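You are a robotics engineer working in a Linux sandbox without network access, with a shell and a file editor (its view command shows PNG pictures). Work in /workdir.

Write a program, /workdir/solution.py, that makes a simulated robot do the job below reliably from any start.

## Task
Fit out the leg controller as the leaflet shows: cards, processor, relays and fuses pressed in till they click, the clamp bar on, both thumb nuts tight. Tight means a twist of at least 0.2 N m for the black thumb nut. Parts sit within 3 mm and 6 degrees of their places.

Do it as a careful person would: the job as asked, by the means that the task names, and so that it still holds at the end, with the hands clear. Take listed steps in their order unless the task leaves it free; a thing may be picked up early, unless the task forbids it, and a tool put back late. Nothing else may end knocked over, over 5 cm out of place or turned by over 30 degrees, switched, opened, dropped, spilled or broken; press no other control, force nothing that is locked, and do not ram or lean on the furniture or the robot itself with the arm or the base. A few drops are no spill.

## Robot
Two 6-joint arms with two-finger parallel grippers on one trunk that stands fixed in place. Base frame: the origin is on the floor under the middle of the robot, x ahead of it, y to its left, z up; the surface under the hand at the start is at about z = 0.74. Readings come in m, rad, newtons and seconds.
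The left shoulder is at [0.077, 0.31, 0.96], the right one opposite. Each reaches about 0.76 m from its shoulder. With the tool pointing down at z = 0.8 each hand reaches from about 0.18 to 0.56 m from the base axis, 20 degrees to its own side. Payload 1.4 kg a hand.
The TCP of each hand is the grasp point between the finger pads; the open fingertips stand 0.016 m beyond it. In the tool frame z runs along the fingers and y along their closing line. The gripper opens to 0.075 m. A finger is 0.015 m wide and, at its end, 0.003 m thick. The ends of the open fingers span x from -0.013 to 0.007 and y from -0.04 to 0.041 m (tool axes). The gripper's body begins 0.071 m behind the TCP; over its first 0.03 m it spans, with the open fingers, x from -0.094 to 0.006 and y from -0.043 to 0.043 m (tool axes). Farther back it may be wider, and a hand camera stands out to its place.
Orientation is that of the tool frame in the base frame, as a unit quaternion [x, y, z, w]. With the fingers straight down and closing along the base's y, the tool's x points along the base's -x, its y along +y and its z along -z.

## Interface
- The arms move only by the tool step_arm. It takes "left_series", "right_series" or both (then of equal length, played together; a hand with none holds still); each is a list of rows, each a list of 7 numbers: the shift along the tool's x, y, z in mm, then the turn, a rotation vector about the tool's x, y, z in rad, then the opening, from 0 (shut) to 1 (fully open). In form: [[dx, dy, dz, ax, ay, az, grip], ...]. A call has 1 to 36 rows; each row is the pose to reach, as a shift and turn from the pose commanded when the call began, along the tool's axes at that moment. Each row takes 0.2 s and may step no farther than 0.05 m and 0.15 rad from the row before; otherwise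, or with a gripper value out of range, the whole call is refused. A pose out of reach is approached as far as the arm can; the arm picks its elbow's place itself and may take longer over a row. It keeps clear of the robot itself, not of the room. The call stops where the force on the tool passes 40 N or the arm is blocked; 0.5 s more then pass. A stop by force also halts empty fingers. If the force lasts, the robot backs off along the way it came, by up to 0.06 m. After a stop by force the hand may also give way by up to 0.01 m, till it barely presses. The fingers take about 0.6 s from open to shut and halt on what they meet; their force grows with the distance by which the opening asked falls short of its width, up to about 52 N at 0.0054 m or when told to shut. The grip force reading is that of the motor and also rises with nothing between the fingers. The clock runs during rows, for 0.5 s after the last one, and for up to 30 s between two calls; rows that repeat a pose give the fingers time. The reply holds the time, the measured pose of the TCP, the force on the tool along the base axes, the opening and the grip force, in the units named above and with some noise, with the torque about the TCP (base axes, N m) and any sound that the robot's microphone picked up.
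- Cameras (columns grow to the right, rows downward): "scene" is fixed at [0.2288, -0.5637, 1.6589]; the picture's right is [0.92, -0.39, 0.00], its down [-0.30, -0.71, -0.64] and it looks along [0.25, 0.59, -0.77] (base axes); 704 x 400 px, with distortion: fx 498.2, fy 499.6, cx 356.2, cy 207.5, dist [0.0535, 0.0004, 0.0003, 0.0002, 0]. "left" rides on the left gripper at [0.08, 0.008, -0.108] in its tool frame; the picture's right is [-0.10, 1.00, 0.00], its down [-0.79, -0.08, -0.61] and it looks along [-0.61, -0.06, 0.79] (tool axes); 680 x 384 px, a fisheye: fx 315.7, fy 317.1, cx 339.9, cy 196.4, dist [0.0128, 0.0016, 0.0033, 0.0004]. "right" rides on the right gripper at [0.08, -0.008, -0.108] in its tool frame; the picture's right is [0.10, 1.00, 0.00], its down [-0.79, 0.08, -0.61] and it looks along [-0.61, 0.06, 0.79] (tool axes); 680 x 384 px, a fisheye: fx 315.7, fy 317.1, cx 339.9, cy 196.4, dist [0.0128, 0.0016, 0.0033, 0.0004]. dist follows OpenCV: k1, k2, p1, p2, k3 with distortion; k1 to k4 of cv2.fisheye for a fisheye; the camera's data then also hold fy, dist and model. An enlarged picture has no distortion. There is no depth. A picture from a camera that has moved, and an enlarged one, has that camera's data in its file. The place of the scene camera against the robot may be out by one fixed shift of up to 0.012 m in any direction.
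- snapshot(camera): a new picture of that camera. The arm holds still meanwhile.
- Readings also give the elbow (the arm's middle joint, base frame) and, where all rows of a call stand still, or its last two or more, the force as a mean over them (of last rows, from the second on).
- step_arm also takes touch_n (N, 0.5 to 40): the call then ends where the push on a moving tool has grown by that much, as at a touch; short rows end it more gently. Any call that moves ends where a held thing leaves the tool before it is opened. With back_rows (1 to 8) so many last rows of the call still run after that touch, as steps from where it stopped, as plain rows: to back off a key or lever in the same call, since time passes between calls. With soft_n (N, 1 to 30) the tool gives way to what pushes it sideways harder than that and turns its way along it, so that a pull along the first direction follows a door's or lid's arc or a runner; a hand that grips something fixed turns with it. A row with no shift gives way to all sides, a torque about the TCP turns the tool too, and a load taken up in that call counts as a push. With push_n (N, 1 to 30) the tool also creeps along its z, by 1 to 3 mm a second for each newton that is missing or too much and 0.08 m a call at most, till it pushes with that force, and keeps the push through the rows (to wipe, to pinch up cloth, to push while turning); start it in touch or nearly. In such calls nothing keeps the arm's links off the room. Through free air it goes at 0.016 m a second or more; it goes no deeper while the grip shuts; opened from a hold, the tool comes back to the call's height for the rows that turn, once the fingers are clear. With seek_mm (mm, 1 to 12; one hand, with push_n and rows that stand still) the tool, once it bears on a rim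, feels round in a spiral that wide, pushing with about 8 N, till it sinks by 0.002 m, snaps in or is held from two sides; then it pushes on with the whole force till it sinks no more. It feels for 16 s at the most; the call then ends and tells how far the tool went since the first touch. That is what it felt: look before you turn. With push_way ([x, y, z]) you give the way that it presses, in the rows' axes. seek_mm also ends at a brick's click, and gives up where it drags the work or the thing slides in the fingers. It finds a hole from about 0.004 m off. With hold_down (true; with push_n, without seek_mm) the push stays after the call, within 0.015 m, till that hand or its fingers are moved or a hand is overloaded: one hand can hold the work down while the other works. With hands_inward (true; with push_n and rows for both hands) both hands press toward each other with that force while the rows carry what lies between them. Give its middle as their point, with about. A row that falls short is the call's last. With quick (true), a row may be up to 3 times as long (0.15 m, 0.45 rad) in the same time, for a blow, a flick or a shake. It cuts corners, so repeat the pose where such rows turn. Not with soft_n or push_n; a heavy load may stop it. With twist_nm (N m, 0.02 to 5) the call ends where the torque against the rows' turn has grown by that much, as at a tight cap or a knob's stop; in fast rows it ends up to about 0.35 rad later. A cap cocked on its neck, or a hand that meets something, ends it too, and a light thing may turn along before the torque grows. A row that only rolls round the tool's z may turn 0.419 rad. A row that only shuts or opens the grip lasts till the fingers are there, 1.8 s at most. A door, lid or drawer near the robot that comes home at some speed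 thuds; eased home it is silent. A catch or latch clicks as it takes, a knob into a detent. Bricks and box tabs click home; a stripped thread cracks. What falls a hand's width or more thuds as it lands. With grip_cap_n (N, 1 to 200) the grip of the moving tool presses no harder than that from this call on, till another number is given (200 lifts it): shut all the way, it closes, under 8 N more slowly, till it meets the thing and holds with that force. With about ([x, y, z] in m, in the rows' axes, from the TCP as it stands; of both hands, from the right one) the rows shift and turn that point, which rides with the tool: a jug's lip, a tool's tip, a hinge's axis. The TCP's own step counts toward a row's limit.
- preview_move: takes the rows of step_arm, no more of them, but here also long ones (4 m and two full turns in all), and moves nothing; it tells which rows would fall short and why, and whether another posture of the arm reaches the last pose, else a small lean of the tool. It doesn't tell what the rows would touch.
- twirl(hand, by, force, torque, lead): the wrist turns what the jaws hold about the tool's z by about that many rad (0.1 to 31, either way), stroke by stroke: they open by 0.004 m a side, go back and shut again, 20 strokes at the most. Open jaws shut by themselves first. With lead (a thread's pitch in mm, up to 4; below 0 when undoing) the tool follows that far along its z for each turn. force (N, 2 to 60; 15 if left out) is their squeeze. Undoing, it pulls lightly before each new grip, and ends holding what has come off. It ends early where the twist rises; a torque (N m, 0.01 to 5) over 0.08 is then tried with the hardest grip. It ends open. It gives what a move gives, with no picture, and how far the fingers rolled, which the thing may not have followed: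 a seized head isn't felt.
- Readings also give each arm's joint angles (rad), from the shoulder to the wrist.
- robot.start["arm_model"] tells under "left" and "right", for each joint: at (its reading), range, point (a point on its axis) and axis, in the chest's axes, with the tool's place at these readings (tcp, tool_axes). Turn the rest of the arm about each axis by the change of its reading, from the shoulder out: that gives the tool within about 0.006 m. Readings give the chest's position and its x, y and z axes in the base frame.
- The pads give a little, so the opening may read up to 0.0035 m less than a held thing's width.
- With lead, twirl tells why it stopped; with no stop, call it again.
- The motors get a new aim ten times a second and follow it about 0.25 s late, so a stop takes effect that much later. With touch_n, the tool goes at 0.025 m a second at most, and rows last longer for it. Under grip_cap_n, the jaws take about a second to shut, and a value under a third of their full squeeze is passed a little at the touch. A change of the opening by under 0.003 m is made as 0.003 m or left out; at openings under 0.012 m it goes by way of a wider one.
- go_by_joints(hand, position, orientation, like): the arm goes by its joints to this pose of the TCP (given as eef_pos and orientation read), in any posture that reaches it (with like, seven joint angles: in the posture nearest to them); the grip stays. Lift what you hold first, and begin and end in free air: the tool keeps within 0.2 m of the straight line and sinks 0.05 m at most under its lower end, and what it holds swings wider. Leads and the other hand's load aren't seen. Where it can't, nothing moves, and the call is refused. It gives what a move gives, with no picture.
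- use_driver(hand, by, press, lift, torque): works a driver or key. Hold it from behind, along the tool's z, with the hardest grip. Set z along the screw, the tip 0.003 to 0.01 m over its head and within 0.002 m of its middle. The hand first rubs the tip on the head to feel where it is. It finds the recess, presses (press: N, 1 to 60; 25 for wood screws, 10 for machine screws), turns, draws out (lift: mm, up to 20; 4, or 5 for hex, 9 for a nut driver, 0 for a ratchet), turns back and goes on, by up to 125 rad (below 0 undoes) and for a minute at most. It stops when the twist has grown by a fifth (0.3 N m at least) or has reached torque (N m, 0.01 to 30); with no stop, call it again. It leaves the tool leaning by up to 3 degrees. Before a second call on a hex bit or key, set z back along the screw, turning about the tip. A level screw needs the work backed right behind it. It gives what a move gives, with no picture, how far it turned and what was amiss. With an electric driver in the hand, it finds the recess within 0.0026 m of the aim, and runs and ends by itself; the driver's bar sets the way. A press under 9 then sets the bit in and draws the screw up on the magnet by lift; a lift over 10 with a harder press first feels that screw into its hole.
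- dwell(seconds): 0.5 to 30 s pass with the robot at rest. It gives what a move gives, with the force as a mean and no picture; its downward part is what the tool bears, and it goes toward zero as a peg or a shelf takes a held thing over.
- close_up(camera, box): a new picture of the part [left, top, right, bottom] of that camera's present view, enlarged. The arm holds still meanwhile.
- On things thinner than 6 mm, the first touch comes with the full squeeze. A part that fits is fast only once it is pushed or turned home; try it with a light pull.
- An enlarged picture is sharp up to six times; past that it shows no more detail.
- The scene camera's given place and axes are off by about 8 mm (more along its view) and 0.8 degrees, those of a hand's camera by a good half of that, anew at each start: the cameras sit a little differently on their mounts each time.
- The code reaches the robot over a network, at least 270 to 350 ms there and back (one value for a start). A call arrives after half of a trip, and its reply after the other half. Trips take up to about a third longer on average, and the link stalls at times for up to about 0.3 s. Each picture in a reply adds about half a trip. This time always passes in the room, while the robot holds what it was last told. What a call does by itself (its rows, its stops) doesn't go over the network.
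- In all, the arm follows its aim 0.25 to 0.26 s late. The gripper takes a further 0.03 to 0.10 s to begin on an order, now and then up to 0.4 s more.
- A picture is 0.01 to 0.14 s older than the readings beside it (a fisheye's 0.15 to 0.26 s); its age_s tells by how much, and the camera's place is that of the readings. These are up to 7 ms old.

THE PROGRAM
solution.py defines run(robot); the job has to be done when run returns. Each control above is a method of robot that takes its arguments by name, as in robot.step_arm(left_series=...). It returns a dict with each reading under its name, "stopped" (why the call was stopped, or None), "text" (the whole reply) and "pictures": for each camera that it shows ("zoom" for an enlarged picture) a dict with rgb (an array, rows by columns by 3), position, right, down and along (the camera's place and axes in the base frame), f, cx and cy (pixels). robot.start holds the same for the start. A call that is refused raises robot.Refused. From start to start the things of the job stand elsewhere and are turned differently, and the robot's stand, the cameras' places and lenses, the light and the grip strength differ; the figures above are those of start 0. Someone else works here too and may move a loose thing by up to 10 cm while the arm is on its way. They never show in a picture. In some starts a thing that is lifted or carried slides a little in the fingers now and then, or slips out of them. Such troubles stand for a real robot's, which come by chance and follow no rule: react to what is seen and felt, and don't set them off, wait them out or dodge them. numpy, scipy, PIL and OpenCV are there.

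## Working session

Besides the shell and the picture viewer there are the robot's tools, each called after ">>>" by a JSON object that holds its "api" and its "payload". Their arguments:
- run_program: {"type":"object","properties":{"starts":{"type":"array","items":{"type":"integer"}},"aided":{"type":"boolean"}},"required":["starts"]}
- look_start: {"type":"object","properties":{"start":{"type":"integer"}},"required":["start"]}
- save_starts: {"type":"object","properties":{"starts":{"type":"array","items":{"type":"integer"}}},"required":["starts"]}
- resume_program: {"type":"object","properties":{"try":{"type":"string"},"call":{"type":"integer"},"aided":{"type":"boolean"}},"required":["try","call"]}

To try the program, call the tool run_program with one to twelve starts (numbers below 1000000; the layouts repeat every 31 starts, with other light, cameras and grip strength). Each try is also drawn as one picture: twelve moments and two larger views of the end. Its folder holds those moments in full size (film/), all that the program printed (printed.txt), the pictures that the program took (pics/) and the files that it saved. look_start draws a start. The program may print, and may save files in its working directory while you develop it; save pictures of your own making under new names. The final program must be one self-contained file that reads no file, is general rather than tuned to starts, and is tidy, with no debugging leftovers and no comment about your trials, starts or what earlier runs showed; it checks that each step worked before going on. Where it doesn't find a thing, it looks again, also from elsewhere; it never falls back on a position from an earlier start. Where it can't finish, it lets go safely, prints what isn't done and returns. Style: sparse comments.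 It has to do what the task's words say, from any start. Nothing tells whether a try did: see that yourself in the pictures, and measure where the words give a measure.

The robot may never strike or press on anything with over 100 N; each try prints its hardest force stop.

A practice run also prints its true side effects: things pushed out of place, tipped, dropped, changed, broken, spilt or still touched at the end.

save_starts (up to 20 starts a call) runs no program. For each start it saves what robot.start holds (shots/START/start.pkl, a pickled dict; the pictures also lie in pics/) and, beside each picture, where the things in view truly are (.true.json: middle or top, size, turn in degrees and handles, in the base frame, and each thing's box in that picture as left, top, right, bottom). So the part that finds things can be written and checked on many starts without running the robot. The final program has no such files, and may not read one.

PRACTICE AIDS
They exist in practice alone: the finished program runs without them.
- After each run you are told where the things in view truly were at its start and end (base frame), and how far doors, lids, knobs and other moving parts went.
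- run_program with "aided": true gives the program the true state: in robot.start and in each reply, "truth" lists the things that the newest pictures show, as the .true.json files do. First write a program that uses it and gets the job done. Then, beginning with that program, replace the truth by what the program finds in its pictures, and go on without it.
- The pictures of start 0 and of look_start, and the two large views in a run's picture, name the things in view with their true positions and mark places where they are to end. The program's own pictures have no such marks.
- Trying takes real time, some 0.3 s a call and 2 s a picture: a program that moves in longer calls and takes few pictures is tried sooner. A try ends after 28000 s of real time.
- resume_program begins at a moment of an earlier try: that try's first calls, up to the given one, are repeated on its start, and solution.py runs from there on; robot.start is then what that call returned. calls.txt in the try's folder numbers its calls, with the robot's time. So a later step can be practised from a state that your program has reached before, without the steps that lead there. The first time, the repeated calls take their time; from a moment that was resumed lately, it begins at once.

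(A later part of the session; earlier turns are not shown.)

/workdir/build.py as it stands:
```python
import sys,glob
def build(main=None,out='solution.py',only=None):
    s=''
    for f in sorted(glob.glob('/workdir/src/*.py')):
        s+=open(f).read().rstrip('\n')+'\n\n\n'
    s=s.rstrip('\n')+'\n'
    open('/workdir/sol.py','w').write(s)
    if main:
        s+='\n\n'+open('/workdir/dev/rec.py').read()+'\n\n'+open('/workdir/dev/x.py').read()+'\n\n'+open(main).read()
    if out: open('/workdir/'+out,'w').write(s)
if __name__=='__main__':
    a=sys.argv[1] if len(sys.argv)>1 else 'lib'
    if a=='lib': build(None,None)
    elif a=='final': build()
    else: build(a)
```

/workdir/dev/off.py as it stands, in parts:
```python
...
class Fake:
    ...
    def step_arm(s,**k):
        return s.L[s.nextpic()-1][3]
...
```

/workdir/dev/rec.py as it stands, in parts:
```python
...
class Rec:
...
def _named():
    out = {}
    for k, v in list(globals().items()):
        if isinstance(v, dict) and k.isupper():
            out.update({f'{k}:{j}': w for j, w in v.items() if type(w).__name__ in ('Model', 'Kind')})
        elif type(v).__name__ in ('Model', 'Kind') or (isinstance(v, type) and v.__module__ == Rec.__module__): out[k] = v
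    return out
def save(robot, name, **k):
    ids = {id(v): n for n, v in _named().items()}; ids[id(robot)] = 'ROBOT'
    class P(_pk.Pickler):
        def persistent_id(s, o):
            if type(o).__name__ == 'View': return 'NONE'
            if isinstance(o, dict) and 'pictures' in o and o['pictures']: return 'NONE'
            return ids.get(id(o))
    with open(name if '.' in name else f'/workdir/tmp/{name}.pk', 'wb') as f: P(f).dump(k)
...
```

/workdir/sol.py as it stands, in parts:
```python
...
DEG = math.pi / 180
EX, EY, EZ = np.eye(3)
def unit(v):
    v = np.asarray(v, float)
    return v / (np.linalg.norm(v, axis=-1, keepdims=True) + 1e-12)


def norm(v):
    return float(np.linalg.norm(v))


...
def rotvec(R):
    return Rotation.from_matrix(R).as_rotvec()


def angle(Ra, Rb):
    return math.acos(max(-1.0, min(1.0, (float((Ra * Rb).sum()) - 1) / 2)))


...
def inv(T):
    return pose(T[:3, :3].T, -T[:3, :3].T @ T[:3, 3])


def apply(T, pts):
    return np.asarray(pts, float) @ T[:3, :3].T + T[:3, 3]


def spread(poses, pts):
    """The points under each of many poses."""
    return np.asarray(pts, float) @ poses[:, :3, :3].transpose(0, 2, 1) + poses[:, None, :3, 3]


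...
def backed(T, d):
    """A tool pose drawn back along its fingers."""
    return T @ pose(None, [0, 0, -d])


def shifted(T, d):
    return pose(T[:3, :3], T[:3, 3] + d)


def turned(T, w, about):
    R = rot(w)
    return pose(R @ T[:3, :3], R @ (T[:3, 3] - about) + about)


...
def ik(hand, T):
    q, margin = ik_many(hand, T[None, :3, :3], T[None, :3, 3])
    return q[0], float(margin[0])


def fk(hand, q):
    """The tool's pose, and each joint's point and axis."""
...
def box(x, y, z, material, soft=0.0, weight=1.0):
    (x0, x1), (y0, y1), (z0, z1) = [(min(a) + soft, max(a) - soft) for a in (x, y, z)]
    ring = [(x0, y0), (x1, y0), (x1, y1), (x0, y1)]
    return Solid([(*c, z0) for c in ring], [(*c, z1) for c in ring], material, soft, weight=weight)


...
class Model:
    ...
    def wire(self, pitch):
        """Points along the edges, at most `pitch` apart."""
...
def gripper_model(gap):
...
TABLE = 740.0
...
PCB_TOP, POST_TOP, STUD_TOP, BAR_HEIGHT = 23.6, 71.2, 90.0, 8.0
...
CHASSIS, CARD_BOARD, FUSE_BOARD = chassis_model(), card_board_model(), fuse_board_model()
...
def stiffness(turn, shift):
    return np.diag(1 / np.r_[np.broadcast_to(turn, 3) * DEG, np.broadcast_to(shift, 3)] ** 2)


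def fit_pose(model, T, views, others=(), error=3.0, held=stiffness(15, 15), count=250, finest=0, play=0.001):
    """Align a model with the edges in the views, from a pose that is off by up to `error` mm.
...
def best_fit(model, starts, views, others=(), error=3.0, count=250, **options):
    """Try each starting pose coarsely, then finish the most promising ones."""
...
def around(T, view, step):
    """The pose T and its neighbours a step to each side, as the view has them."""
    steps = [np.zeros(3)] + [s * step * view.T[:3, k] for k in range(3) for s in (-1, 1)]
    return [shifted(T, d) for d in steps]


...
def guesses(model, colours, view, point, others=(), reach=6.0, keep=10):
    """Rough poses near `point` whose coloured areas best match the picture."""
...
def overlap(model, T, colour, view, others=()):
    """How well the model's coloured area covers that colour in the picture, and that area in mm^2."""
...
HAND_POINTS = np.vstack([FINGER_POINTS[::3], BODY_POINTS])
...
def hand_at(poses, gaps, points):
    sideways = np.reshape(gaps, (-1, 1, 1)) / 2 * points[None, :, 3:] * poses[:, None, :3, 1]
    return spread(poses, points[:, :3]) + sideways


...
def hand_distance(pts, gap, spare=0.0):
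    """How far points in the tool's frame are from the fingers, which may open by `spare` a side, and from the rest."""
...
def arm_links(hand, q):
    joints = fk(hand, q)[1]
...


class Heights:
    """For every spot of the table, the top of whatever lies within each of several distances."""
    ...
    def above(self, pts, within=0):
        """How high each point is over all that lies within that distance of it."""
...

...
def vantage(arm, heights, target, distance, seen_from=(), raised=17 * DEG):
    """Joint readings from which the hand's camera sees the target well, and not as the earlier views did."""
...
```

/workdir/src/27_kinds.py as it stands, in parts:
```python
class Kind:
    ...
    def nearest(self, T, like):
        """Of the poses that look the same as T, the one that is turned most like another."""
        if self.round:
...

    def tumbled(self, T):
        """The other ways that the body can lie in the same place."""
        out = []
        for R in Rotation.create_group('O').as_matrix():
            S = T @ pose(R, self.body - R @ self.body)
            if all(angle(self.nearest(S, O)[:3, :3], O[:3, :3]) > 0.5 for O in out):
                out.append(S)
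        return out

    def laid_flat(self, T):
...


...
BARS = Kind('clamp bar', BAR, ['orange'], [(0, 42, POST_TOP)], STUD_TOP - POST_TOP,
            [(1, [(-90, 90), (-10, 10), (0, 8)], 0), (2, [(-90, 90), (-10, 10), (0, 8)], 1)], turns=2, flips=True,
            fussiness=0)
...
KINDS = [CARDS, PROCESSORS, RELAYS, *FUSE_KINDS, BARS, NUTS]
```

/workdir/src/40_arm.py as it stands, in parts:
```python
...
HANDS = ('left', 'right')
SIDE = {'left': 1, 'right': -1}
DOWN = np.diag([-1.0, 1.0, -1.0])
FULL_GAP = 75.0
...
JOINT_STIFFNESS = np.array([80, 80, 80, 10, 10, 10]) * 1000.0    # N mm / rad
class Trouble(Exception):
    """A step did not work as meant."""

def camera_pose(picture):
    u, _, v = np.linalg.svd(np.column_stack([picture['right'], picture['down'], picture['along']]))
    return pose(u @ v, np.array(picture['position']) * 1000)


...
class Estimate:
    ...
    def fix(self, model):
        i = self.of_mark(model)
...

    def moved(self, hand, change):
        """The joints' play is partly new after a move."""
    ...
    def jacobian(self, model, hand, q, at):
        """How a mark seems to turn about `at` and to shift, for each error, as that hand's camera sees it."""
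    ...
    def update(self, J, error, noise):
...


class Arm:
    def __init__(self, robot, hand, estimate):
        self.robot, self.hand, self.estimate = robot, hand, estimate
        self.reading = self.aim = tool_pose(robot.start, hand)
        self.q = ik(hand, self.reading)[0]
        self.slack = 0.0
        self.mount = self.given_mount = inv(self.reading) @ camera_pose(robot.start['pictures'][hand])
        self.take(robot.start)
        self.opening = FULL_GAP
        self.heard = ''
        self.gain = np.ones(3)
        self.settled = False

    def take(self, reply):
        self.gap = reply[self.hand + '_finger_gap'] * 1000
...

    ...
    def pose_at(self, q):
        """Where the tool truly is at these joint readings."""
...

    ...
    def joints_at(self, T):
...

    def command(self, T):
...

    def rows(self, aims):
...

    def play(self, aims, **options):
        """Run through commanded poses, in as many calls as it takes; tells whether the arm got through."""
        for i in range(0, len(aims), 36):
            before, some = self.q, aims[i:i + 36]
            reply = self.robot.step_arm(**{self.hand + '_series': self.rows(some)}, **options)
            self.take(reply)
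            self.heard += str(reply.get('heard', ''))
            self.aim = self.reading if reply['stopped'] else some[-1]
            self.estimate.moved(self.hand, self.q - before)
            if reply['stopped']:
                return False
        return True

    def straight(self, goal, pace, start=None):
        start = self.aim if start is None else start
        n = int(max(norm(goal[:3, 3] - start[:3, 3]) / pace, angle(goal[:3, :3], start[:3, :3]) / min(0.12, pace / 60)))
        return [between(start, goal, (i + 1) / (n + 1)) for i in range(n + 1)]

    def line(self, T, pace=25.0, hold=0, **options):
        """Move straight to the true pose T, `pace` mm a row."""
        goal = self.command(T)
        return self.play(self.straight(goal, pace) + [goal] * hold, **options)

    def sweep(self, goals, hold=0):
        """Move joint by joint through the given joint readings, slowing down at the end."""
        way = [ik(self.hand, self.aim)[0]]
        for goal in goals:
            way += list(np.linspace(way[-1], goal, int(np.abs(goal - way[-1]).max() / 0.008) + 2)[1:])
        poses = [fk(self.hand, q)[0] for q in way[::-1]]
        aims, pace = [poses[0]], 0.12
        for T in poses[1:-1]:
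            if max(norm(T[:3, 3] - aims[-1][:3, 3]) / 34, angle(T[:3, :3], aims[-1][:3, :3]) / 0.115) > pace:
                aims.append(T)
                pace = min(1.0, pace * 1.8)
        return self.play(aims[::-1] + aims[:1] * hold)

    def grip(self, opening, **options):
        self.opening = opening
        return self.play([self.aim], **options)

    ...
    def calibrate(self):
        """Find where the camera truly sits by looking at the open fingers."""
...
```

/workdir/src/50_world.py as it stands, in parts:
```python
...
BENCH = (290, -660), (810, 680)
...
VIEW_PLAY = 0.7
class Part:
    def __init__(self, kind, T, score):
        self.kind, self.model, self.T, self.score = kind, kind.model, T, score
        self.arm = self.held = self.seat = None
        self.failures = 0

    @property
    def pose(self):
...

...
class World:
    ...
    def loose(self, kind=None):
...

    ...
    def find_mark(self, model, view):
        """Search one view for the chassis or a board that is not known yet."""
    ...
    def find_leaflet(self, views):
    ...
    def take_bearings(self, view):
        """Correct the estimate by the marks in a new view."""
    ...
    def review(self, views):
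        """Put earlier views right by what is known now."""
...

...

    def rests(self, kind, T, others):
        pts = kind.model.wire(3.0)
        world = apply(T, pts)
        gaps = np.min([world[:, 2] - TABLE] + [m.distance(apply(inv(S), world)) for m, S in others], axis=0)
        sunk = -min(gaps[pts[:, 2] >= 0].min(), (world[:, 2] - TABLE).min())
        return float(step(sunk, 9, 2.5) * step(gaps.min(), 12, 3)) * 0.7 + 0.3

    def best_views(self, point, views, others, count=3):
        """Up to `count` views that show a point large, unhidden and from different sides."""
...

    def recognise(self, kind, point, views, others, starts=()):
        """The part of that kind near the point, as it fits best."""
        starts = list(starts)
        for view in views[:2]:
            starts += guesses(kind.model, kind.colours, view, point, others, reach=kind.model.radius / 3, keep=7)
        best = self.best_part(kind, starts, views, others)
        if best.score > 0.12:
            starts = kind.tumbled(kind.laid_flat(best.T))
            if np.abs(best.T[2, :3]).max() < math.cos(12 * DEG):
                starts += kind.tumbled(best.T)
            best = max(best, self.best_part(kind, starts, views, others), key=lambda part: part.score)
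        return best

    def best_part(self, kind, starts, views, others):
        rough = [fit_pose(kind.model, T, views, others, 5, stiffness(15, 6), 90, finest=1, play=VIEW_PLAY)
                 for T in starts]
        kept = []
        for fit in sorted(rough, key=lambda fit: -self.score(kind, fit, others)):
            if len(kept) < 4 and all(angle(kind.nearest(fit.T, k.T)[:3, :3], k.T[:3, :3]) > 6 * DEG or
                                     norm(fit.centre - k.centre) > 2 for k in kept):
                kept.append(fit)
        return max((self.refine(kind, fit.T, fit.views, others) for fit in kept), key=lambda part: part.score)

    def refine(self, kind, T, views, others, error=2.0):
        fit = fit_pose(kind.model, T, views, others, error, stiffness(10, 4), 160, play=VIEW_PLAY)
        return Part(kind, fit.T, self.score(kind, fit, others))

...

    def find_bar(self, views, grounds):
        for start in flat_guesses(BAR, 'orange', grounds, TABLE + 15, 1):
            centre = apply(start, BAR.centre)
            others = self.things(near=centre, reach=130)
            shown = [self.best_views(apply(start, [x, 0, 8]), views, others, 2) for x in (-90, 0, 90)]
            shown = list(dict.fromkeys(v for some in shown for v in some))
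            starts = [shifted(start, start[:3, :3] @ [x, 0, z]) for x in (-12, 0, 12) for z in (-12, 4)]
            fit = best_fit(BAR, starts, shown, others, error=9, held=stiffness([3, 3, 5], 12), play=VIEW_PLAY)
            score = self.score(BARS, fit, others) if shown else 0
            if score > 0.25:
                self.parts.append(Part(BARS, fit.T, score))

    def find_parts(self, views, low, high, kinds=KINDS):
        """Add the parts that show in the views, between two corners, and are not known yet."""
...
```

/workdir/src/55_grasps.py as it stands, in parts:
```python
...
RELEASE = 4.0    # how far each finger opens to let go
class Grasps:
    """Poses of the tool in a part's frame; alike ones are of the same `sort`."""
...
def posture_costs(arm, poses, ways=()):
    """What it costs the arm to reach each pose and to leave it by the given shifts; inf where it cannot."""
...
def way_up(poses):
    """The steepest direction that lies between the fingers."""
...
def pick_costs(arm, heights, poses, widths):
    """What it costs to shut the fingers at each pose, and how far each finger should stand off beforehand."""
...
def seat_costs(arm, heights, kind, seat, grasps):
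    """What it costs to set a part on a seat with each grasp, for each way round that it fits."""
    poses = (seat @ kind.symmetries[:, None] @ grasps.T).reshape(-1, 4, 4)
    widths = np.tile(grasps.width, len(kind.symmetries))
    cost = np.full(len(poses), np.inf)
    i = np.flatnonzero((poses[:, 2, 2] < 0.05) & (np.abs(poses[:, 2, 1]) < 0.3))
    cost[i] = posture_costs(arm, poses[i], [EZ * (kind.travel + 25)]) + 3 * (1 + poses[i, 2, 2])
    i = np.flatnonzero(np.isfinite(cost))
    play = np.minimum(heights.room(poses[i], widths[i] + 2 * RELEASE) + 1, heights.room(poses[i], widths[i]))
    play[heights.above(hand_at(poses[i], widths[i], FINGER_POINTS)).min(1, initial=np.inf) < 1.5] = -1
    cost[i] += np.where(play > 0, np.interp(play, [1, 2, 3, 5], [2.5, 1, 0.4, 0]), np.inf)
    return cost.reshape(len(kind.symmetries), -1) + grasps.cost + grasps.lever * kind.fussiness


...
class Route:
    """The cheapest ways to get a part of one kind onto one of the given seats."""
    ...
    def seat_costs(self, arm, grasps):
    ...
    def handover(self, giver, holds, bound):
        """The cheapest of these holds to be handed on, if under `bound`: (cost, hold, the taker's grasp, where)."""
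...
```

```bash
cd /workdir; export OMP_NUM_THREADS=1 OPENBLAS_NUM_THREADS=1; python3 - <<'E'
s=open('src/55_grasps.py').read()
s=s.replace("    i = np.flatnonzero((poses[:, 2, 2] < 0.05) & (np.abs(poses[:, 2, 1]) < 0.3))\n    cost[i] = posture_costs(arm, poses[i], [EZ * (kind.travel + 25)])","    i = np.flatnonzero(poses[:, 2, 2] < 0.05)\n    cost[i] = posture_costs(arm, poses[i], [EZ * (kind.travel + 25), 35 * way_up(poses[i])])")
open('src/55_grasps.py','w').write(s)

s=open('src/40_arm.py').read()
a=s.index("    def play("); b=s.index("    def straight(")
s=s[:a]+'''    def play(self, aims, **options):
        """Run through commanded poses, in as many calls as it takes."""
        for i in range(0, len(aims), 36):
            before, some = self.q, aims[i:i + 36]
            reply = self.robot.step_arm(**{self.hand + '_series': self.rows(some)}, **options)
            self.take(reply)
            self.heard += str(reply.get('heard') or '')
            self.aim = self.reading if reply['stopped'] else some[-1]
            self.estimate.moved(self.hand, self.q - before)
            if reply['stopped']:
                raise Trouble(f"the {self.hand} arm was stopped: {reply['stopped']}")

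'''+s[b:]
s=s.replace("        return self.play(self.straight(goal, pace) + [goal] * hold, **options)\n",'''        self.play(self.straight(goal, pace) + [goal] * hold, **options)

    def settle(self, T, within=0.7, tries=3):
        """Make up for sag and friction till the tool rests at T."""
        for _ in range(tries):
            miss = T[:3, 3] - self.pose[:3, 3]
            DEBUG and print('      settle', miss.round(1), (self.aim[:3, 3] - self.reading[:3, 3]).round(1))
            if norm(miss) < within or norm(self.aim[:3, 3] + miss - self.reading[:3, 3]) > 12:
                break
            goal = shifted(self.aim, miss)
            self.play(self.straight(goal, 0.8) + [goal])

    def pressing(self, T, force, at):
        """The command with which the tool, held at T, pushes on the point `at` with that force."""
        q = self.joints_at(T)[0]
        torques = jacobian(self.hand, q).T @ np.r_[force, np.cross(at - T[:3, 3], force)]
        return fk(self.hand, q + torques / JOINT_STIFFNESS)[0]
''')
s=s.replace("        return self.play(aims[::-1]","        self.play(aims[::-1]").replace("        return self.play([self.aim], **options)","        self.play([self.aim], **options)")
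s=s.replace("        self.settled = False\n","        self.settled = False\n        self.part = None\n")
s=s.replace("        self.opening = opening\n","        self.opening = min(opening, FULL_GAP)\n")
open('src/40_arm.py','w').write(s)

s=open('src/50_world.py').read()
s=s.replace("        self.arm = self.held = self.seat = None\n        self.failures = 0\n","        self.arm = self.held = self.width = self.seat = None\n        self.doubt, self.tried = 1.0, []\n")
a=s.index('    def recognise('); b=s.index('    def refine(')
s=s[:a]+'''    def recognise(self, kind, point, views, others, starts=()):
        """The part of that kind near the point, as it fits best; its doubt is how near another way of lying comes."""
        starts = list(starts)
        for view in views[:2]:
            starts += guesses(kind.model, kind.colours, view, point, others, reach=kind.model.radius / 3, keep=7)
        found = self.candidates(kind, starts, views, others)
        if found[0].score > 0.12:
            starts = kind.tumbled(kind.laid_flat(found[0].T))
            if np.abs(found[0].T[2, :3]).max() < math.cos(12 * DEG):
                starts += kind.tumbled(found[0].T)
            found += self.candidates(kind, starts, views, others)
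        best = max(found, key=lambda part: part.score)
        best.doubt = max([0] + [p.score / (best.score + 1e-6) for p in found if kind.turn(p.T, best.T) > 25 * DEG])
        return best

    def candidates(self, kind, starts, views, others):
        rough = [fit_pose(kind.model, T, views, others, 5, stiffness(15, 6), 90, finest=1, play=VIEW_PLAY)
                 for T in starts]
        kept = []
        for fit in sorted(rough, key=lambda fit: -self.score(kind, fit, others)):
            if len(kept) < 4 and all(kind.turn(fit.T, k.T) > 6 * DEG or norm(fit.centre - k.centre) > 2 for k in kept):
                kept.append(fit)
        return sorted((self.refine(kind, fit.T, fit.views, others) for fit in kept), key=lambda part: -part.score)

'''+s[b:]
s=s.replace('''    def rests(self, kind, T, others):
''','''    def rests(self, kind, T, others):
        if T[2, 3] > TABLE + 110 or any(p.arm and norm(p.centre - T[:3, 3]) < 60 for p in self.parts):
            return 1.0
''')
s=s.replace('''    def find_bar(''','''    def refresh(self, views, but=()):
        """Put the loose parts that the views show right, and forget those that are gone."""
        for part in self.loose():
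            others = self.things([part], part.centre)
            shown = self.best_views(part.centre, views, others)
            if part not in but and part.kind is not BARS and len(shown) > 1:
                found = self.refine(part.kind, part.T, shown, others, 4)
                if found.score < 0.2:
                    self.parts.remove(part)
                elif found.score > part.score - 0.1:
                    part.T, part.score = found.T, found.score

    def find_bar(''')
open('src/50_world.py','w').write(s)

s=open('src/27_kinds.py').read()
s=s.replace('''    def tumbled(''','''    def turn(self, A, B):
        return angle(self.nearest(A, B)[:3, :3], B[:3, :3])

    def tumbled(''')
s=s.replace("all(angle(self.nearest(S, O)[:3, :3], O[:3, :3]) > 0.5 for O in out)","all(self.turn(S, other) > 0.5 for other in out)")
open('src/27_kinds.py','w').write(s)
E
cat > src/60_moves.py <<'E'
# ---------------------------------------------------------------- getting about, and looking round

PARKED = {hand: ik(hand, pose(DOWN, [270, SIDE[hand] * 450, 980]))[0] for hand in HANDS}
UNKNOWN = Model([box((350, 800), (-600, 600), (TABLE, TABLE + STUD_TOP), 'mat')])
SURVEY = [(500, 30), (430, 110), (610, 110), (610, 300), (430, 300), (430, 490), (610, 490)]


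class Scout:
    def __init__(self, robot):
        self.world = World()
        self.arms = [Arm(robot, hand, self.world.estimate) for hand in HANDS]
        self.random = np.random.default_rng(0)

    def other(self, arm):
        return self.arms[1 - self.arms.index(arm)]

    def heights(self, *without):
        things = self.world.things([*without, *(arm.part for arm in self.arms)])
        return Heights(things if self.world.parts else things + [(UNKNOWN, np.eye(4))])

    def clearances(self, arm, heights, way):
        """How far the hand and its load stay from everything, along a way through joint readings."""
        qs = np.vstack([np.linspace(a, b, int(np.abs(b - a).max() / 0.04) + 2) for a, b in zip(way, way[1:])])
        poses = np.array([arm.pose_at(q) for q in qs])
        pts = hand_at(poses, max(arm.gap, arm.opening), HAND_POINTS)
        if arm.part:
            pts = np.concatenate([pts, spread(poses @ arm.part.held, arm.part.model.wire(8.0))], 1)
        other = self.other(arm)
        finger, body = hand_distance(apply(inv(other.pose), pts), other.gap)
        links = np.array([arm_links(arm.hand, q) for q in qs])[:, :, None] - arm_links(other.hand, other.q)
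        free = np.minimum.reduce([heights.above(pts, 14), finger, body, pts[..., 0] - 90]).min(1)
        if other.part:
            free = np.minimum(free, np.linalg.norm(pts - other.part.centre, axis=2).min(1) - 15)
        return np.minimum(free, np.linalg.norm(links, axis=3).min((1, 2)) - 100), poses[:, :3, 3]

    def travel(self, arm, goal, hold=3):
        """Go to the given joint readings, over and round all that is in the way."""
        heights, start, up = self.heights(), ik(arm.hand, arm.aim)[0], np.array([0, -1.0, 0, 0, 0, 0])
        ways = [[start, goal]]
        for d in (0.12, 0.25, 0.45):
            ways += [[start, (start + goal) / 2 + d * up, goal], [start, start + d * up, goal + d * up, goal]]
        back = [arm.joints_at(backed(arm.pose_at(q), 60)) for q in (start, goal)]
        (out, _), (back_in, _) = [(q, m) if m > 0 else (end, 0) for (q, m), end in zip(back, (start, goal))]
        for d in (0, 0.25, 0.45):
            ways.append([start, out, out + d * up, back_in + d * up, back_in, goal])
        ways.append([start, out, out + 0.3 * up, PARKED[arm.hand], back_in + 0.3 * up, back_in, goal])
        shortfalls = []
        for way in ways:
            free, path = self.clearances(arm, heights, way)
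            need = np.minimum.reduce([np.full(len(free), 22.0)] + [
                free[k] - 2 + 0.2 * np.linalg.norm(path - path[k], axis=1) for k in (0, -1)])
            shortfalls.append((need - free).max())
            if shortfalls[-1] <= 0:
                break
        DEBUG and len(shortfalls) > 1 and print('      way', np.round(shortfalls))
        if min(shortfalls) > 14:
            raise Trouble(f'the {arm.hand} arm has no free way')
        arm.sweep(ways[int(np.argmin(shortfalls))][1:], hold)

    def go(self, arm, T, hold=3):
        q, margin = arm.joints_at(T)
        if margin < -0.02:
            raise Trouble(f'a place is out of the {arm.hand} arm\'s reach')
        self.travel(arm, q, hold)

    def park(self, arm):
        if np.abs(arm.q - PARKED[arm.hand]).max() > 0.15:
            self.travel(arm, PARKED[arm.hand], hold=0)

    def look(self, arm, point=None, radius=None):
        view = arm.look(point, radius)
        self.world.take_bearings(view)
        return view

    def view_of(self, point, distance, radius=None, earlier=(), arms=None):
        """Take a picture of a place with the free hand that is best put for it."""
        heights, eyes = self.heights(), [view.T[:3, 3] for view in earlier]
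        options = [(*vantage(arm, heights, point, distance, eyes), arm) for arm in arms or self.arms if not arm.part]
        q, _, arm = min(options, key=lambda o: o[1] - 0.005 * SIDE[o[2].hand] * point[1])
        if q is None:
            raise Trouble('a place cannot be looked at')
        self.park(self.other(arm))
        arm.opening = FULL_GAP
        self.travel(arm, q)
        return self.look(arm, point, radius) if radius else self.look(arm)

    def ready(self):
        """Learn where each camera sits, and clear the table."""
        unsure = [arm for arm in self.arms if not arm.calibrate()]
        for arm in self.arms:
            self.park(arm)
        for arm in unsure:
            for x, y in SURVEY[::-1]:
                self.view_of(np.array([x, SIDE[arm.hand] * y, TABLE]), 320, arms=[arm])
                if arm.calibrate():
                    break
            self.park(arm)

    def survey(self, wander=0.0):
        """Look over the whole bench, and note what is found."""
        world, views = self.world, []
        for arm in sorted(self.arms, key=lambda a: -np.abs(a.q - PARKED[a.hand]).max()):
            for k, (x, y) in enumerate(SURVEY):
                point = np.append([x, SIDE[arm.hand] * y] + wander * self.random.uniform(-1, 1, 2), TABLE + 15)
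                views.append(self.view_of(point, 320 if k else 370, earlier=views[-1:] * (wander > 0), arms=[arm]))
                for board in (CARD_BOARD, FUSE_BOARD):
                    if arm.settled and board not in world.estimate.found:
                        world.find_mark(board, views[-1])
        if not all(arm.settled for arm in self.arms):
            raise Trouble('the chassis was not found')
        world.estimate.fix(CHASSIS)
        world.review(views)
        if not world.fixtures:
            world.find_leaflet(views)
        world.refresh(views)
        world.find_parts(views, *BENCH)

    def search_near(self, point, reach):
        views = []
        for x, y in ((-1, 0), (0, 1), (1, 0), (0, -1)):
            views.append(self.view_of(np.append(point[:2] + 0.4 * reach * np.array([x, y]), TABLE + 15),
                                      200 + reach, earlier=views))
        self.world.refresh(views)
        self.world.find_parts(views, point[:2] - reach - 40, point[:2] + reach + 40)

    def inspect(self, part):
        """Look at a loose part closely from several sides, till it is sure how it lies."""
        world, views, kind = self.world, [], part.kind
        centre = part.centre
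        while len(views) < 2 or (len(views) < 4 and (found.score < 0.35 or found.doubt > 0.88)):
            views.append(self.view_of(centre, 170 + part.model.radius, 45 + part.model.radius, views))
            if len(views) > 1:
                others = world.things([part], centre, 50 + part.model.radius)
                if kind is BARS:
                    found = world.refine(kind, part.T, views, others, 8)
                    found.doubt = 0
                else:
                    found = world.recognise(kind, centre, views, others, [part.T])
                DEBUG and print('    inspect', kind.name, round(found.score, 2), round(found.doubt, 2), fmt(found.T), round(kind.turn(found.T, part.T) / DEG), (found.centre - centre).round(1))
                if found.score < 0.1:
                    break
        if found.score < 0.22:
            world.parts.remove(part)
            raise Lost(f'the {kind.name} is not where it was', centre)
        part.T, part.score = found.T, found.score
        world.refresh(views, [part])
        world.find_parts(views, centre[:2] - 70, centre[:2] + 70)
E
python3 - <<'E'
s=open('/workdir/src/40_arm.py').read()
s=s.replace('''def camera_pose(''','''class Lost(Trouble):
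    """A part is no longer at `point`."""

    def __init__(self, text, point):
        super().__init__(text)
        self.point = point


def camera_pose(''')
open('/workdir/src/40_arm.py','w').write(s)
E
cat > src/65_hands.py <<'E'
# ---------------------------------------------------------------- taking, handing on and letting go

class Handler(Scout):
    def surroundings(self, part, arm):
        """What may hide or border on a part, as this arm's camera sees it."""
        other = self.other(arm)
        hands = [(gripper_model(round(other.gap * 2) / 2), other.pose)] * (norm(other.pose[:3, 3] - part.centre) < 250)
        return self.world.things([part], part.centre, 90 + part.model.radius) + hands

    def close_in(self, arm, part, T, grasp, way, error, held):
        """Bring the open fingers round a part that is near the pose T, by sight; gives its pose."""
        kind = part.kind
        for back, pace in ((None, 0), (20, 5)):
            if back:
                arm.line(shifted(T @ grasp.T, back * way), pace, hold=2)
            view = self.look(arm, (T @ grasp.T)[:3, 3], 95 if kind is not BARS else None)
            others = self.surroundings(part, arm)
            starts = around(T, view, error / 2) if error > 6 else [T]
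            fit = best_fit(part.model, starts, [view], others, error, held=held)
            share, area = overlap(part.model, fit.T, kind.colours[0], view, others)
            DEBUG and print('    close in', round(fit.quality, 2), round(fit.seen), round(share, 2), round(area), (fit.centre - apply(T, part.model.centre)).round(1), round(kind.turn(fit.T, T) / DEG, 1))
            if fit.seen > 25 and fit.quality * (0.5 + 0.5 * share) > 0.25:
                T, error = fit.T, 2.5
            elif area > 100:
                raise Trouble(f'the {kind.name} does not show as expected')
        goal = T @ grasp.T
        arm.line(goal, 2, hold=1)
        arm.settle(goal)
        if norm(arm.pose[:3, 3] - goal[:3, 3]) > 3:
            raise Trouble(f'the fingers did not get round the {kind.name}')
        return T

    def shut_on(self, arm, part, T, grasp):
        """Shut the fingers on a part at the pose T, which they set square and in their middle."""
        arm.grip(0)
        DEBUG and print('    shut', round(arm.gap, 1), grasp.width)
        if arm.gap < 0.4 * grasp.width:
            raise Trouble(f'the fingers missed the {part.kind.name}')
        held, planned = inv(arm.pose) @ T, inv(grasp.T)
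        held = turned(held, np.cross(held[:3, :3] @ grasp.T[:3, 1], EY), np.zeros(3))
        held[1, 3] = planned[1, 3]
        part.arm, part.held, part.width, arm.part = arm, held, grasp.width, part

    def drop_record(self, arm):
        part, arm.part = arm.part, None
        if part:
            part.T, part.arm = part.pose, None

    def check_hold(self, part, view=None, error=2.5):
        """See how the part sits in the fingers."""
        arm, kind, world = part.arm, part.kind, self.world
        if arm.gap > 1:
            view = view or self.look(arm, arm.pose[:3, 3], 70 if kind is not BARS else None)
            others = self.surroundings(part, arm)
            y = arm.pose[:3, 1]
            free = np.eye(3) - np.outer(y, y)
            held = np.linalg.inv(np.block([[(0.6 * DEG) ** 2 * free + (3 * error * DEG) ** 2 * np.outer(y, y), 0 * free],
                                           [0 * free, error ** 2 * free + 0.4 ** 2 * np.outer(y, y)]]))
            fit = fit_pose(part.model, part.pose, [view], others, error, held)
            T, score = fit.T, world.score(kind, fit, others)
            if score < 0.35:
                starts = around(part.pose, view, 4) + [turned(part.pose, y * a * DEG, arm.pose[:3, 3]) for a in (-20, 20)]
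                found = (world.candidates(kind, starts, [view], others)[0] if kind is BARS else
                         world.recognise(kind, part.centre, [view], others, starts))
                if found.score > 1.25 * score:
                    T, score = found.T, found.score
            DEBUG and print('    hold', round(fit.quality, 2), round(score, 2), fmt(inv(part.pose) @ T), round(arm.gap, 1))
            if score > 0.15:
                part.held = inv(arm.pose) @ T
                if not part.width - 4 < arm.gap < part.width + 1:
                    part.width = arm.gap + 1
                return
            if arm.gap > 0.5 * part.width:
                raise Trouble(f'the {kind.name} does not show in the fingers')
        self.drop_record(arm)
        world.parts.remove(part)
        raise Lost(f'the {kind.name} has left the fingers', part.centre)

    def let_go(self, arm, width, distance=40):
        """Open the fingers a little and draw them away."""
        arm.play(arm.straight(arm.reading, 3) + [arm.reading])
        self.drop_record(arm)
        arm.grip(width + 2 * RELEASE)
        start = arm.pose
        self.withdraw(arm, way_up(start), distance)

    def withdraw(self, arm, way, distance):
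        start = arm.pose
        steps = [d for d in (1, 3, 6, 10, 15, 21, 28, 36, 45, 55) if d < distance] + [distance]
        aims = [shifted(start, d * way) for d in steps]
        arm.play([arm.command(T) for T in aims if arm.joints_at(T)[1] > -0.03] or [arm.aim])

    def pick(self, part, arm, grasp):
        goal = part.T @ grasp.T
        way = way_up(goal)
        stand_off = pick_costs(arm, self.heights(part), goal[None], np.array([grasp.width]))[1][0]
        part.tried.append(goal)
        self.park(self.other(arm))
        arm.opening = min(grasp.width + 2 * stand_off, FULL_GAP)
        self.go(arm, shifted(goal, 45 * way))
        part.T = self.close_in(arm, part, part.T, grasp, way, 4, stiffness(1.5, [2, 2, 1]))
        self.shut_on(arm, part, part.T, grasp)
        self.withdraw(arm, EZ, 45)
        arm.play([arm.aim] * 2)
        self.check_hold(part)

    def hand_over(self, part, grasp, T):
        giver, taker = part.arm, self.other(part.arm)
        self.park(taker)
        self.go(giver, T @ inv(part.held))
        before, width = part.held, part.width
        self.check_hold(part)
        if norm(apply(inv(before) @ part.held, part.model.centre) - part.model.centre) > 1.5:
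            return
        goal = part.pose @ grasp.T
        taker.opening = min(grasp.width + 2 * RELEASE, FULL_GAP)
        self.go(taker, backed(goal, 55))
        try:
            T = self.close_in(taker, part, part.pose, grasp, -goal[:3, 2], 10, stiffness(1.5, 6))
            self.shut_on(taker, part, T, grasp)
        except Trouble:
            taker.grip(grasp.width + 2 * RELEASE)
            self.withdraw(taker, -taker.pose[:3, 2], 55)
            raise
        giver.part = None
        giver.grip(width + 2 * RELEASE)
        self.withdraw(giver, -giver.pose[:3, 2], 55)
        self.park(giver)
        taker.play([taker.aim])
        self.check_hold(part)
E
cat > src/70_job.py <<'E'
# ---------------------------------------------------------------- the job

class Fitter(Handler):
    def free_seats(self, kind):
        taken = [p.seat[:3, 3] for p in self.world.parts if p.seat is not None]
        return [seat for seat in kind.seats if all(norm(seat[:3, 3] - t) > 1 for t in taken)]

    def route(self, kind, seats, part):
        return Route(self.arms, self.heights(part), kind, [self.world.chassis @ seat for seat in seats])

    def fetch(self, kind, seats):
        """Pick up a part of that kind."""
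        world = self.world
        for attempt in range(3):
            if not world.loose(kind):
                self.survey(wander=50)
        if not world.loose(kind):
            raise Trouble(f'no {kind.name} was found')
        part = min(world.loose(kind), key=lambda p: (len(p.tried), -p.centre[2]))
        self.inspect(part)
        cost, arm, grasp = self.route(kind, seats, part).start(part, self.heights(part), part.tried)
        DEBUG and print('  plan', kind.name, round(cost, 1), arm and (arm.hand, fmt(grasp.T), grasp.width, fmt(part.T @ grasp.T)))
        if arm is None:
            part.tried.append(np.eye(4))
            raise Trouble(f'the {kind.name} cannot be gripped')
        self.pick(part, arm, grasp)
        return part

    def bring(self, part, seats):
        """Hand the part on till it is held so that it can go onto a seat; gives that seat."""
        kind = part.kind
        route = self.route(kind, seats, part)
        for _ in range(6):
            T = inv(part.held)
            lever = norm((T[:3, 3] + 8 * T[:3, 2])[:2] * (1 - T[:2, 1] ** 2))
            hold = Grasps(T[None], *np.array([[part.width], [0], [lever], [0]]))
            direct = route.seat_costs(part.arm, hold)[:, :, 0]
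            cost, _, grasp, place = route.handover(part.arm, hold, direct.min())
            DEBUG and print('  bring', part.arm.hand, round(direct.min(), 1), round(cost, 1), grasp is not None and (fmt(grasp.T), fmt(place)))
            if grasp is not None:
                self.hand_over(part, grasp, place)
            elif np.isfinite(cost):
                i, k = np.unravel_index(direct.argmin(), direct.shape)
                return seats[i] @ kind.symmetries[k]
            else:
                break
        raise Trouble(f'the {kind.name} is held awkwardly')

    def tool_at(self, part, seat, offset):
        return self.world.chassis @ seat @ pose(None, offset) @ inv(part.held)

    def offset(self, part, seat):
        """Look how the held part stands to its seat."""
        view = self.look(part.arm, apply(self.world.chassis @ seat, [0, 0, 10]), 100 if part.kind is not BARS else None)
        self.check_hold(part, view, 1.5)
        D = inv(self.world.chassis @ seat) @ part.pose
        DEBUG and print('    offset', fmt(D))
        return D[:3, 3]

    def hover(self, part, seat):
        arm, travel = part.arm, part.kind.travel
        self.park(self.other(arm))
        self.go(arm, self.tool_at(part, seat, [0, 0, travel + 25]))
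        self.offset(part, seat)
        arm.line(self.tool_at(part, seat, [0, 0, travel + 6]), 3, hold=2)
        self.offset(part, seat)

    def enter(self, part, seat):
        """Set the part's pins into their slots."""
        arm, travel = part.arm, part.kind.travel
        for _ in range(4):
            arm.line(self.tool_at(part, seat, [0, 0, travel + 3]), 1.5, hold=1)
            arm.settle(self.tool_at(part, seat, [0, 0, travel + 3]))
            lead = (arm.aim[:3, 3] - arm.reading[:3, 3]) * [1, 1, 0]
            arm.line(shifted(self.tool_at(part, seat, [0, 0, travel - 6.5]), lead), 1, hold=1)
            for _ in range(2):
                off = self.offset(part, seat)
                if off[2] < travel - 0.8 and norm(off[:2]) < 2:
                    return
                pull = -unit(off[:2]) * (norm(off[:2]) + 9)
                aims = [arm.command(self.tool_at(part, seat, [*(off[:2] + s * pull), travel - 6.5]))
                        for s in np.linspace(0.2, 1, 16)]
                arm.play(arm.straight(aims[0], 3) + aims + aims[-1:])
            off = self.offset(part, seat)
            if off[2] < travel - 0.8 and norm(off[:2]) < 2:
                return
            arm.line(self.tool_at(part, seat, [*off[:2], travel + 6]), 2)
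        raise Trouble(f'the {part.kind.name} does not find its slots')

    def press(self, part, seat):
        arm = part.arm
        arm.heard = ''
        for force in (6, 11, 16, 21, 26, 31):
            goal = arm.pressing(self.tool_at(part, seat, [0, 0, 0]), -force * EZ, (self.world.chassis @ seat)[:3, 3])
            arm.play(arm.straight(goal, 4) + [goal] * 2)
            DEBUG and print('    press', force, fmt(inv(self.world.chassis @ seat) @ part.pose), arm.force, arm.heard)
            if arm.heard:
                break

    def plug_in(self, kind, seats):
        part = next((arm.part for arm in self.arms if arm.part), None) or self.fetch(kind, seats)
        seat = self.bring(part, seats)
        self.hover(part, seat)
        self.enter(part, seat)
        self.press(part, seat)
        arm = part.arm
        self.let_go(arm, part.width)
        part.seat = seat
        arm.play([arm.aim] * 2)
        view = self.look(arm, part.centre, 100)
        fit = fit_pose(part.model, self.world.chassis @ seat, [view], self.surroundings(part, arm), 4, stiffness(3, 3))
        DEBUG and print('  seated', round(fit.quality, 2), fmt(inv(self.world.chassis @ seat) @ fit.T))
E
cat > dev/x.py <<'E'
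DEBUG = True
def fmt(T): return f'{T[:3, 3].round(1)}r{(rotvec(T[:3, :3]) / DEG).round(1)}'.replace('  ', ' ').replace('[ ', '[')
_print = print
def print(*a): _print(f'{REC[0].n if REC else 0:4d}', *a, flush=True)
REC = []
def point(robot, **k):
    save(robot, f'ck{robot.n}.pk', **k); print('CHECKPOINT', robot.n)
E
cat > dev/j1.py <<'E'
import traceback
def run(robot):
    robot = Rec(robot); REC.append(robot); t0 = _time.time()
    F = Fitter(robot); F.ready(); F.survey()
    print([(p.kind.name, p.centre.round()) for p in F.world.parts])
    for kind in KINDS[:-2]:
        while F.free_seats(kind):
            point(robot, F=F)
            try: F.plug_in(kind, F.free_seats(kind))
            except Exception:
                _print(traceback.format_exc()[-700:]); return
            print('time', round(_time.time() - t0), round(_time.process_time()))
    point(robot, F=F)
E
python3 - <<'E'
s=open('/workdir/dev/rec.py').read()
s=s.replace("        elif type(v).__name__ in","        elif isinstance(v, list) and k == 'FUSE_KINDS':\n            out.update({f'{k}:{j}': w for j, w in enumerate(v)})\n        elif type(v).__name__ in")
open('/workdir/dev/rec.py','w').write(s)
E
python3 build.py dev/j1.py; python3 -c "import solution"
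```

```text
(no output)
```

>>> {"api": "run_program", "payload": {"starts": [0,9], "aided": true}}

```text
start 0: the program ran to its end; ended at 463 s after 201 calls; force stops 0; side effects: none; picture: runs/019_start0/film.png
truly, at the start (base frame, m): leg controller chassis middle [0.47, 0.054, 0.785], turned 34.0 degrees; orange clamp bar middle [0.538, 0.33, 0.763], turned -90.0 degrees; purple motor card middle [0.472, 0.412, 0.775], turned -90.0 degrees; purple motor card middle [0.472, 0.356, 0.775], turned -90.0 degrees; purple motor card middle [0.503, 0.297, 0.765], turned 102.0 degrees; purple motor card middle [0.433, 0.219, 0.756], turned 62.0 degrees; yellow blade fuse middle [0.637, -0.267, 0.756], turned 0.0 degrees; green blade fuse middle [0.447, -0.171, 0.755], turned 55.0 degrees; orange blade fuse middle [0.599, -0.318, 0.755], turned 21.0 degrees; red blade fuse middle [0.508, -0.223, 0.755], turned 148.0 degrees; blue power relay middle [0.409, -0.282, 0.751], turned 71.0 degrees; blue power relay middle [0.43, -0.372, 0.751], turned -57.0 degrees; red processor module middle [0.556, -0.156, 0.764], turned -90.0 degrees; black thumb nut middle [0.646, 0.341, 0.747], turned -87.0 degrees; black thumb nut middle [0.582, 0.403, 0.758], turned 71.0 degrees; motor card board middle [0.53, 0.33, 0.753], turned -90.0 degrees
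truly, at the end (base frame, m): leg controller chassis middle [0.47, 0.054, 0.785], turned 34.0 degrees; orange clamp bar middle [0.539, 0.33, 0.763], turned -90.0 degrees; purple motor card middle [0.434, 0.08, 0.787], turned 34.0 degrees; purple motor card middle [0.404, 0.06, 0.787], turned 34.0 degrees; purple motor card middle [0.464, 0.1, 0.787], turned 34.0 degrees; purple motor card middle [0.433, 0.219, 0.756], turned 61.0 degrees; yellow blade fuse middle [0.637, -0.267, 0.756], turned 0.0 degrees; green blade fuse middle [0.447, -0.171, 0.755], turned 55.0 degrees; orange blade fuse middle [0.599, -0.318, 0.755], turned 21.0 degrees; red blade fuse middle [0.508, -0.223, 0.755], turned 148.0 degrees; blue power relay middle [0.409, -0.282, 0.751], turned 71.0 degrees; blue power relay middle [0.43, -0.372, 0.751], turned -57.0 degrees; red processor module middle [0.556, -0.156, 0.764], turned -90.0 degrees; black thumb nut middle [0.646, 0.341, 0.747], turned -87.0 degrees; black thumb nut middle [0.582, 0.403, 0.758], turned 71.0 degrees; motor card board middle [0.53, 0.33, 0.753], turned -90.0 degrees
shut 42.9 44.0
 158     hold 0.66 0.56 [1.2 -0.4 -0.9]r[-0.6 -0.1 0.6] 42.9
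 158   bring right inf 3.9 ('[3.9 5.6 40.3]r[110.4 110.4 -29.6]', '[416.7 120.4 858.7]r[-24.3 -104.8 -105.5]')
 158       way [ 93.  54.  35.  13. -15.]
 161     hold 0.67 0.58 [0.  0.1 -0.2]r[0.  0.1 -0.1] 42.9
 163     close in 0.87 35 0.57 71 [ 0.3 -0.3 -0. ] 0.2
 165     close in 0.83 34 0.37 65 [0.2 0.3 0.7] 0.4
 166       settle [ 1.  -2.6  1.6] [ 0.  -2.1  2. ]
 167       settle [0.5 0.6 1.3] [ 0.5 -1.4  3.2]
 168       settle [ 0.7  0.6 -0.2] [ 1.2 -0.9  3. ]
 170     shut 8.9 10.2
 175     hold 0.71 0.61 [-0.1 -1.6 -0.2]r[-0.1 -0.2 0.1] 8.9
 175   bring left 0.8 0.8 False
 175       way [50. 35.  5. 26. -3.]
 178     hold 0.59 0.41 [-0.2 -0.1 0.1]r[-0.2 0.2 0.2] 8.9
 178     offset [-0.6 4.6 32.4]r[0.3 0.4 0.2]
 180     hold 0.62 0.43 [-0. -0. -0.]r[0. 0. -0.] 8.9
 180     offset [1.2 1.6 15.3]r[0.2 0.3 0.2]
 181       settle [-1.6 -1.  -0.4] [-0.4 -0.3 -0.5]
 182       settle [-0.  -1.   0.9] [-0.5 -1.3  0.3]
 183       settle [0.5 0.2 0.7] [ 0.  -1.2  0.9]
 186     hold 0.59 0.36 [-0. -0. -0.]r[-0.  0.1 -0. ] 8.9
 186     offset [-0.2 -0.3 6.7]r[-0.3 0.  0. ]
 187     press 6 [0.9 -0.  4. ]r[-0.1 -0.2 0.2] [-0.76  0.56  8.27] 
 188     press 11 [0.8 1. 1. ]r[0.3 -0.1 0.2] [-0.66  0.21 11.35] 
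 189     press 16 [0.3 3. -4.2]r[0.6 -0.1 0.1] [ 2.04 -1.52 13.81] snap
 194   seated 0.72 [-0.1 -0.3 -0.3]r[0. -0.2 -0. ]
 194 time 224 30
 194 CHECKPOINT 194
 194       way [ 9. -2.]
 198     inspect motor card 0.65 0.23 [423.5 207.8 754.9]r[-94.7 -56. -86.1] 2 [-0.6  0.2 -2.3]
 198   plan motor card 6.2 ('right', '[14.9 0. 10.4]r[68.9  -0. -166.3]', np.float64(30.2), '[429.2 218.1 768.7]r[-73.3 123.6 26.6]')
 199       way [ 4.  8. -2.]
 201     close in 0.09 183 0.1 558 [-0.5 -1.6  0.3] 0.9
e 2217, in plug_in
    part = next((arm.part for arm in self.arms if arm.part), None) or self.fetch(kind, seats)
                                                                      ~~~~~~~~~~^^^^^^^^^^^^^
  File "solution.py", line 2142, in fetch
    self.pick(part, arm, grasp)
    ~~~~~~~~~^^^^^^^^^^^^^^^^^^
  File "solution.py", line 2085, in pick
    part.T = self.close_in(arm, part, part.T, grasp, way, 4, stiffness(1.5, [2, 2, 1]))
             ~~~~~~~~~~~~~^^^^^^^^^^^^^^^^^^^^^^^^^^^^^^^^^^^^^^^^^^^^^^^^^^^^^^^^^^^^^
  File "solution.py", line 2009, in close_in
    raise Trouble(f'the {kind.name} does not show as expected')
<run_path>.Trouble: the motor card does not show as expected

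start 9: the program ran to its end; ended at 376 s after 171 calls; force stops 0; side effects: ctl card is still touched; picture: runs/019_start9/film.png
truly, at the start (base frame, m): leg controller chassis middle [0.52, 0.05, 0.785], turned -90.0 degrees; orange clamp bar middle [0.554, 0.328, 0.763], turned -89.0 degrees; purple motor card middle [0.487, 0.409, 0.775], turned -89.0 degrees; purple motor card middle [0.488, 0.353, 0.775], turned -89.0 degrees; purple motor card middle [0.489, 0.297, 0.775], turned -89.0 degrees; purple motor card middle [0.49, 0.241, 0.775], turned -89.0 degrees; yellow blade fuse middle [0.451, -0.292, 0.755], turned -77.0 degrees; green blade fuse middle [0.483, -0.093, 0.75], turned 93.0 degrees; orange blade fuse middle [0.48, -0.379, 0.744], turned -85.0 degrees; red blade fuse middle [0.462, -0.232, 0.755], turned -27.0 degrees; blue power relay middle [0.507, -0.312, 0.762], turned 175.0 degrees; blue power relay middle [0.561, -0.369, 0.755], turned -102.0 degrees; red processor module middle [0.533, -0.202, 0.765], turned -170.0 degrees; black thumb nut middle [0.601, 0.418, 0.758], turned -11.0 degrees; black thumb nut middle [0.595, 0.32, 0.758], turned -176.0 degrees; motor card board middle [0.546, 0.328, 0.753], turned -89.0 degrees
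truly, at the end (base frame, m): leg controller chassis middle [0.52, 0.051, 0.785], turned -90.0 degrees; orange clamp bar middle [0.554, 0.328, 0.763], turned -89.0 degrees; purple motor card middle [0.562, 0.066, 0.787], turned -90.0 degrees; purple motor card middle [0.562, -0.006, 0.787], turned -90.0 degrees; purple motor card middle [0.562, 0.03, 0.787], turned -90.0 degrees; purple motor card middle [0.562, 0.102, 0.787], turned -90.0 degrees; yellow blade fuse middle [0.451, -0.292, 0.755], turned -77.0 degrees; green blade fuse middle [0.483, -0.093, 0.75], turned 93.0 degrees; orange blade fuse middle [0.48, -0.379, 0.744], turned -85.0 degrees; red blade fuse middle [0.462, -0.232, 0.755], turned -27.0 degrees; blue power relay middle [0.507, -0.312, 0.762], turned 175.0 degrees; blue power relay middle [0.561, -0.369, 0.755], turned -102.0 degrees; red processor module middle [0.533, -0.202, 0.765], turned -170.0 degrees; black thumb nut middle [0.601, 0.418, 0.758], turned -11.0 degrees; black thumb nut middle [0.594, 0.32, 0.758], turned -176.0 degrees; fuse and relay board middle [0.53, -0.23, 0.753], turned -90.0 degrees
[0.1 0.6 -0.3]r[0.2 -0.2 -0.1]
 132 time 153 25
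 132 CHECKPOINT 132
 132       way [30.  7. -2.]
 136     inspect motor card 0.53 0.23 [494.1 353.1 759.5]r[0.4  0.6 -89.7] 0 [-0.5  0.3  0.1]
 136   plan motor card 1.2 ('left', '[3.9 -4.8 29.3]r[-100.8 100.8  41.8]', np.float64(10.2), '[489.4 348.8 788.7]r[-0.1 135.2  0.9]')
 136       way [ 16. -20.]
 138     close in 0.66 103 0.81 304 [ 1.  -0.5  0.4] 0.4
 140     close in 0.64 94 0.78 273 [-0.3 -0.   0.2] 0.5
 141       settle [-1.7 -0.8 -2.5] [-1.9 -0.7 -2.2]
 142       settle [-0.2 -0.7 -0. ] [-2.2 -1.4 -2.2]
 143       settle [ 0.7 -0.1  0.9] [-1.5 -1.4 -1.4]
 145     shut 8.7 10.2
 148     hold 0.69 0.47 [-0.1 -0.7 0.2]r[-0.8 0.2 0. ] 8.7
 148   bring left 1.0 1.0 False
 148       way [53. 28. -3.]
 150     hold 0.66 0.47 [0.1 0.1 0.1]r[0.3 -0. -0.1] 8.7
 150     offset [-0.7 0.3 35. ]r[0.2 0. -0.4]
 152     hold 0.72 0.5 [-0. -0.4 -0. ]r[-0.5 0.  0. ] 8.7
 152     offset [-0.5 -0.1 17. ]r[-0.3 0. -0.5]
 153       settle [ 0.3 -0.6 -2.7] [ 0.5 -0.5 -2.6]
 154       settle [-0.3 -0.   0.7] [ 0.2 -0.6 -1.6]
 155       settle [-0.2 -0.1  0.8] [ 0.  -0.7 -0.7]
 158     hold 0.64 0.42 [0. 0.2 0.2]r[0.8 -0.1 -0.1] 8.7
 158     offset [0. 0.7 7.2]r[0.9 -0.3 -0.1]
 160     hold 0.6 0.39 [0. -0.  0.1]r[0.2 -0.  0. ] 8.7
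 160     offset [-0.  0.6 7. ]r[1.9 -0.7 0.2]
 162     hold 0.64 0.41 [-0.1 -0. -0.2]r[-0.6 0.1 0. ] 8.7
 162     offset [-0.1 0.5 6.9]r[1.4 -0.4 0.4]
 164       settle [ 1.1  1.  -1.4] [ 1.   0.9 -1.3]
 165       settle [ 0.3 -0.5 -0.5] [ 1.3  0.2 -1.8]
 166       settle [ 0.1 -0.5 -0.4] [ 1.4 -0.3 -2.1]
 168     hold 0.62 0.39 [0.1 -0.3 -0.3]r[-1. -0.1 -0.1] 8.7
 168     offset [0.1 0.3 6.7]r[-1. -0.3 -0.2]
 169     press 6 [-2.  0.8 4.3]r[-0.  0.2 0.1] [-2.21  1.44  7.48] 
 170     press 11 [-1.3 -1.4 0.8]r[-0.3 0.3 -0.2] [-1.37  0.97 11.45] 
Traceback (most recent call last):
  File "solution.py", line 2300, in run
    try: F.plug_in(kind, F.free_seats(kind))
         ~~~~~~~~~^^^^^^^^^^^^^^^^^^^^^^^^^^
  File "solution.py", line 2221, in plug_in
    self.press(part, seat)
    ~~~~~~~~~~^^^^^^^^^^^^
  File "solution.py", line 2211, in press
    arm.play(arm.straight(goal, 4) + [goal] * 2)
    ~~~~~~~~^^^^^^^^^^^^^^^^^^^^^^^^^^^^^^^^^^^^
  File "solution.py", line 1082, in play
    raise Trouble(f"the {self.hand} arm was stopped: {reply['stopped']}")
<run_path>.Trouble: the left arm was stopped: stopped in row 13 (left hand): the arm was blocked; the commanded pose is now the measured one
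```

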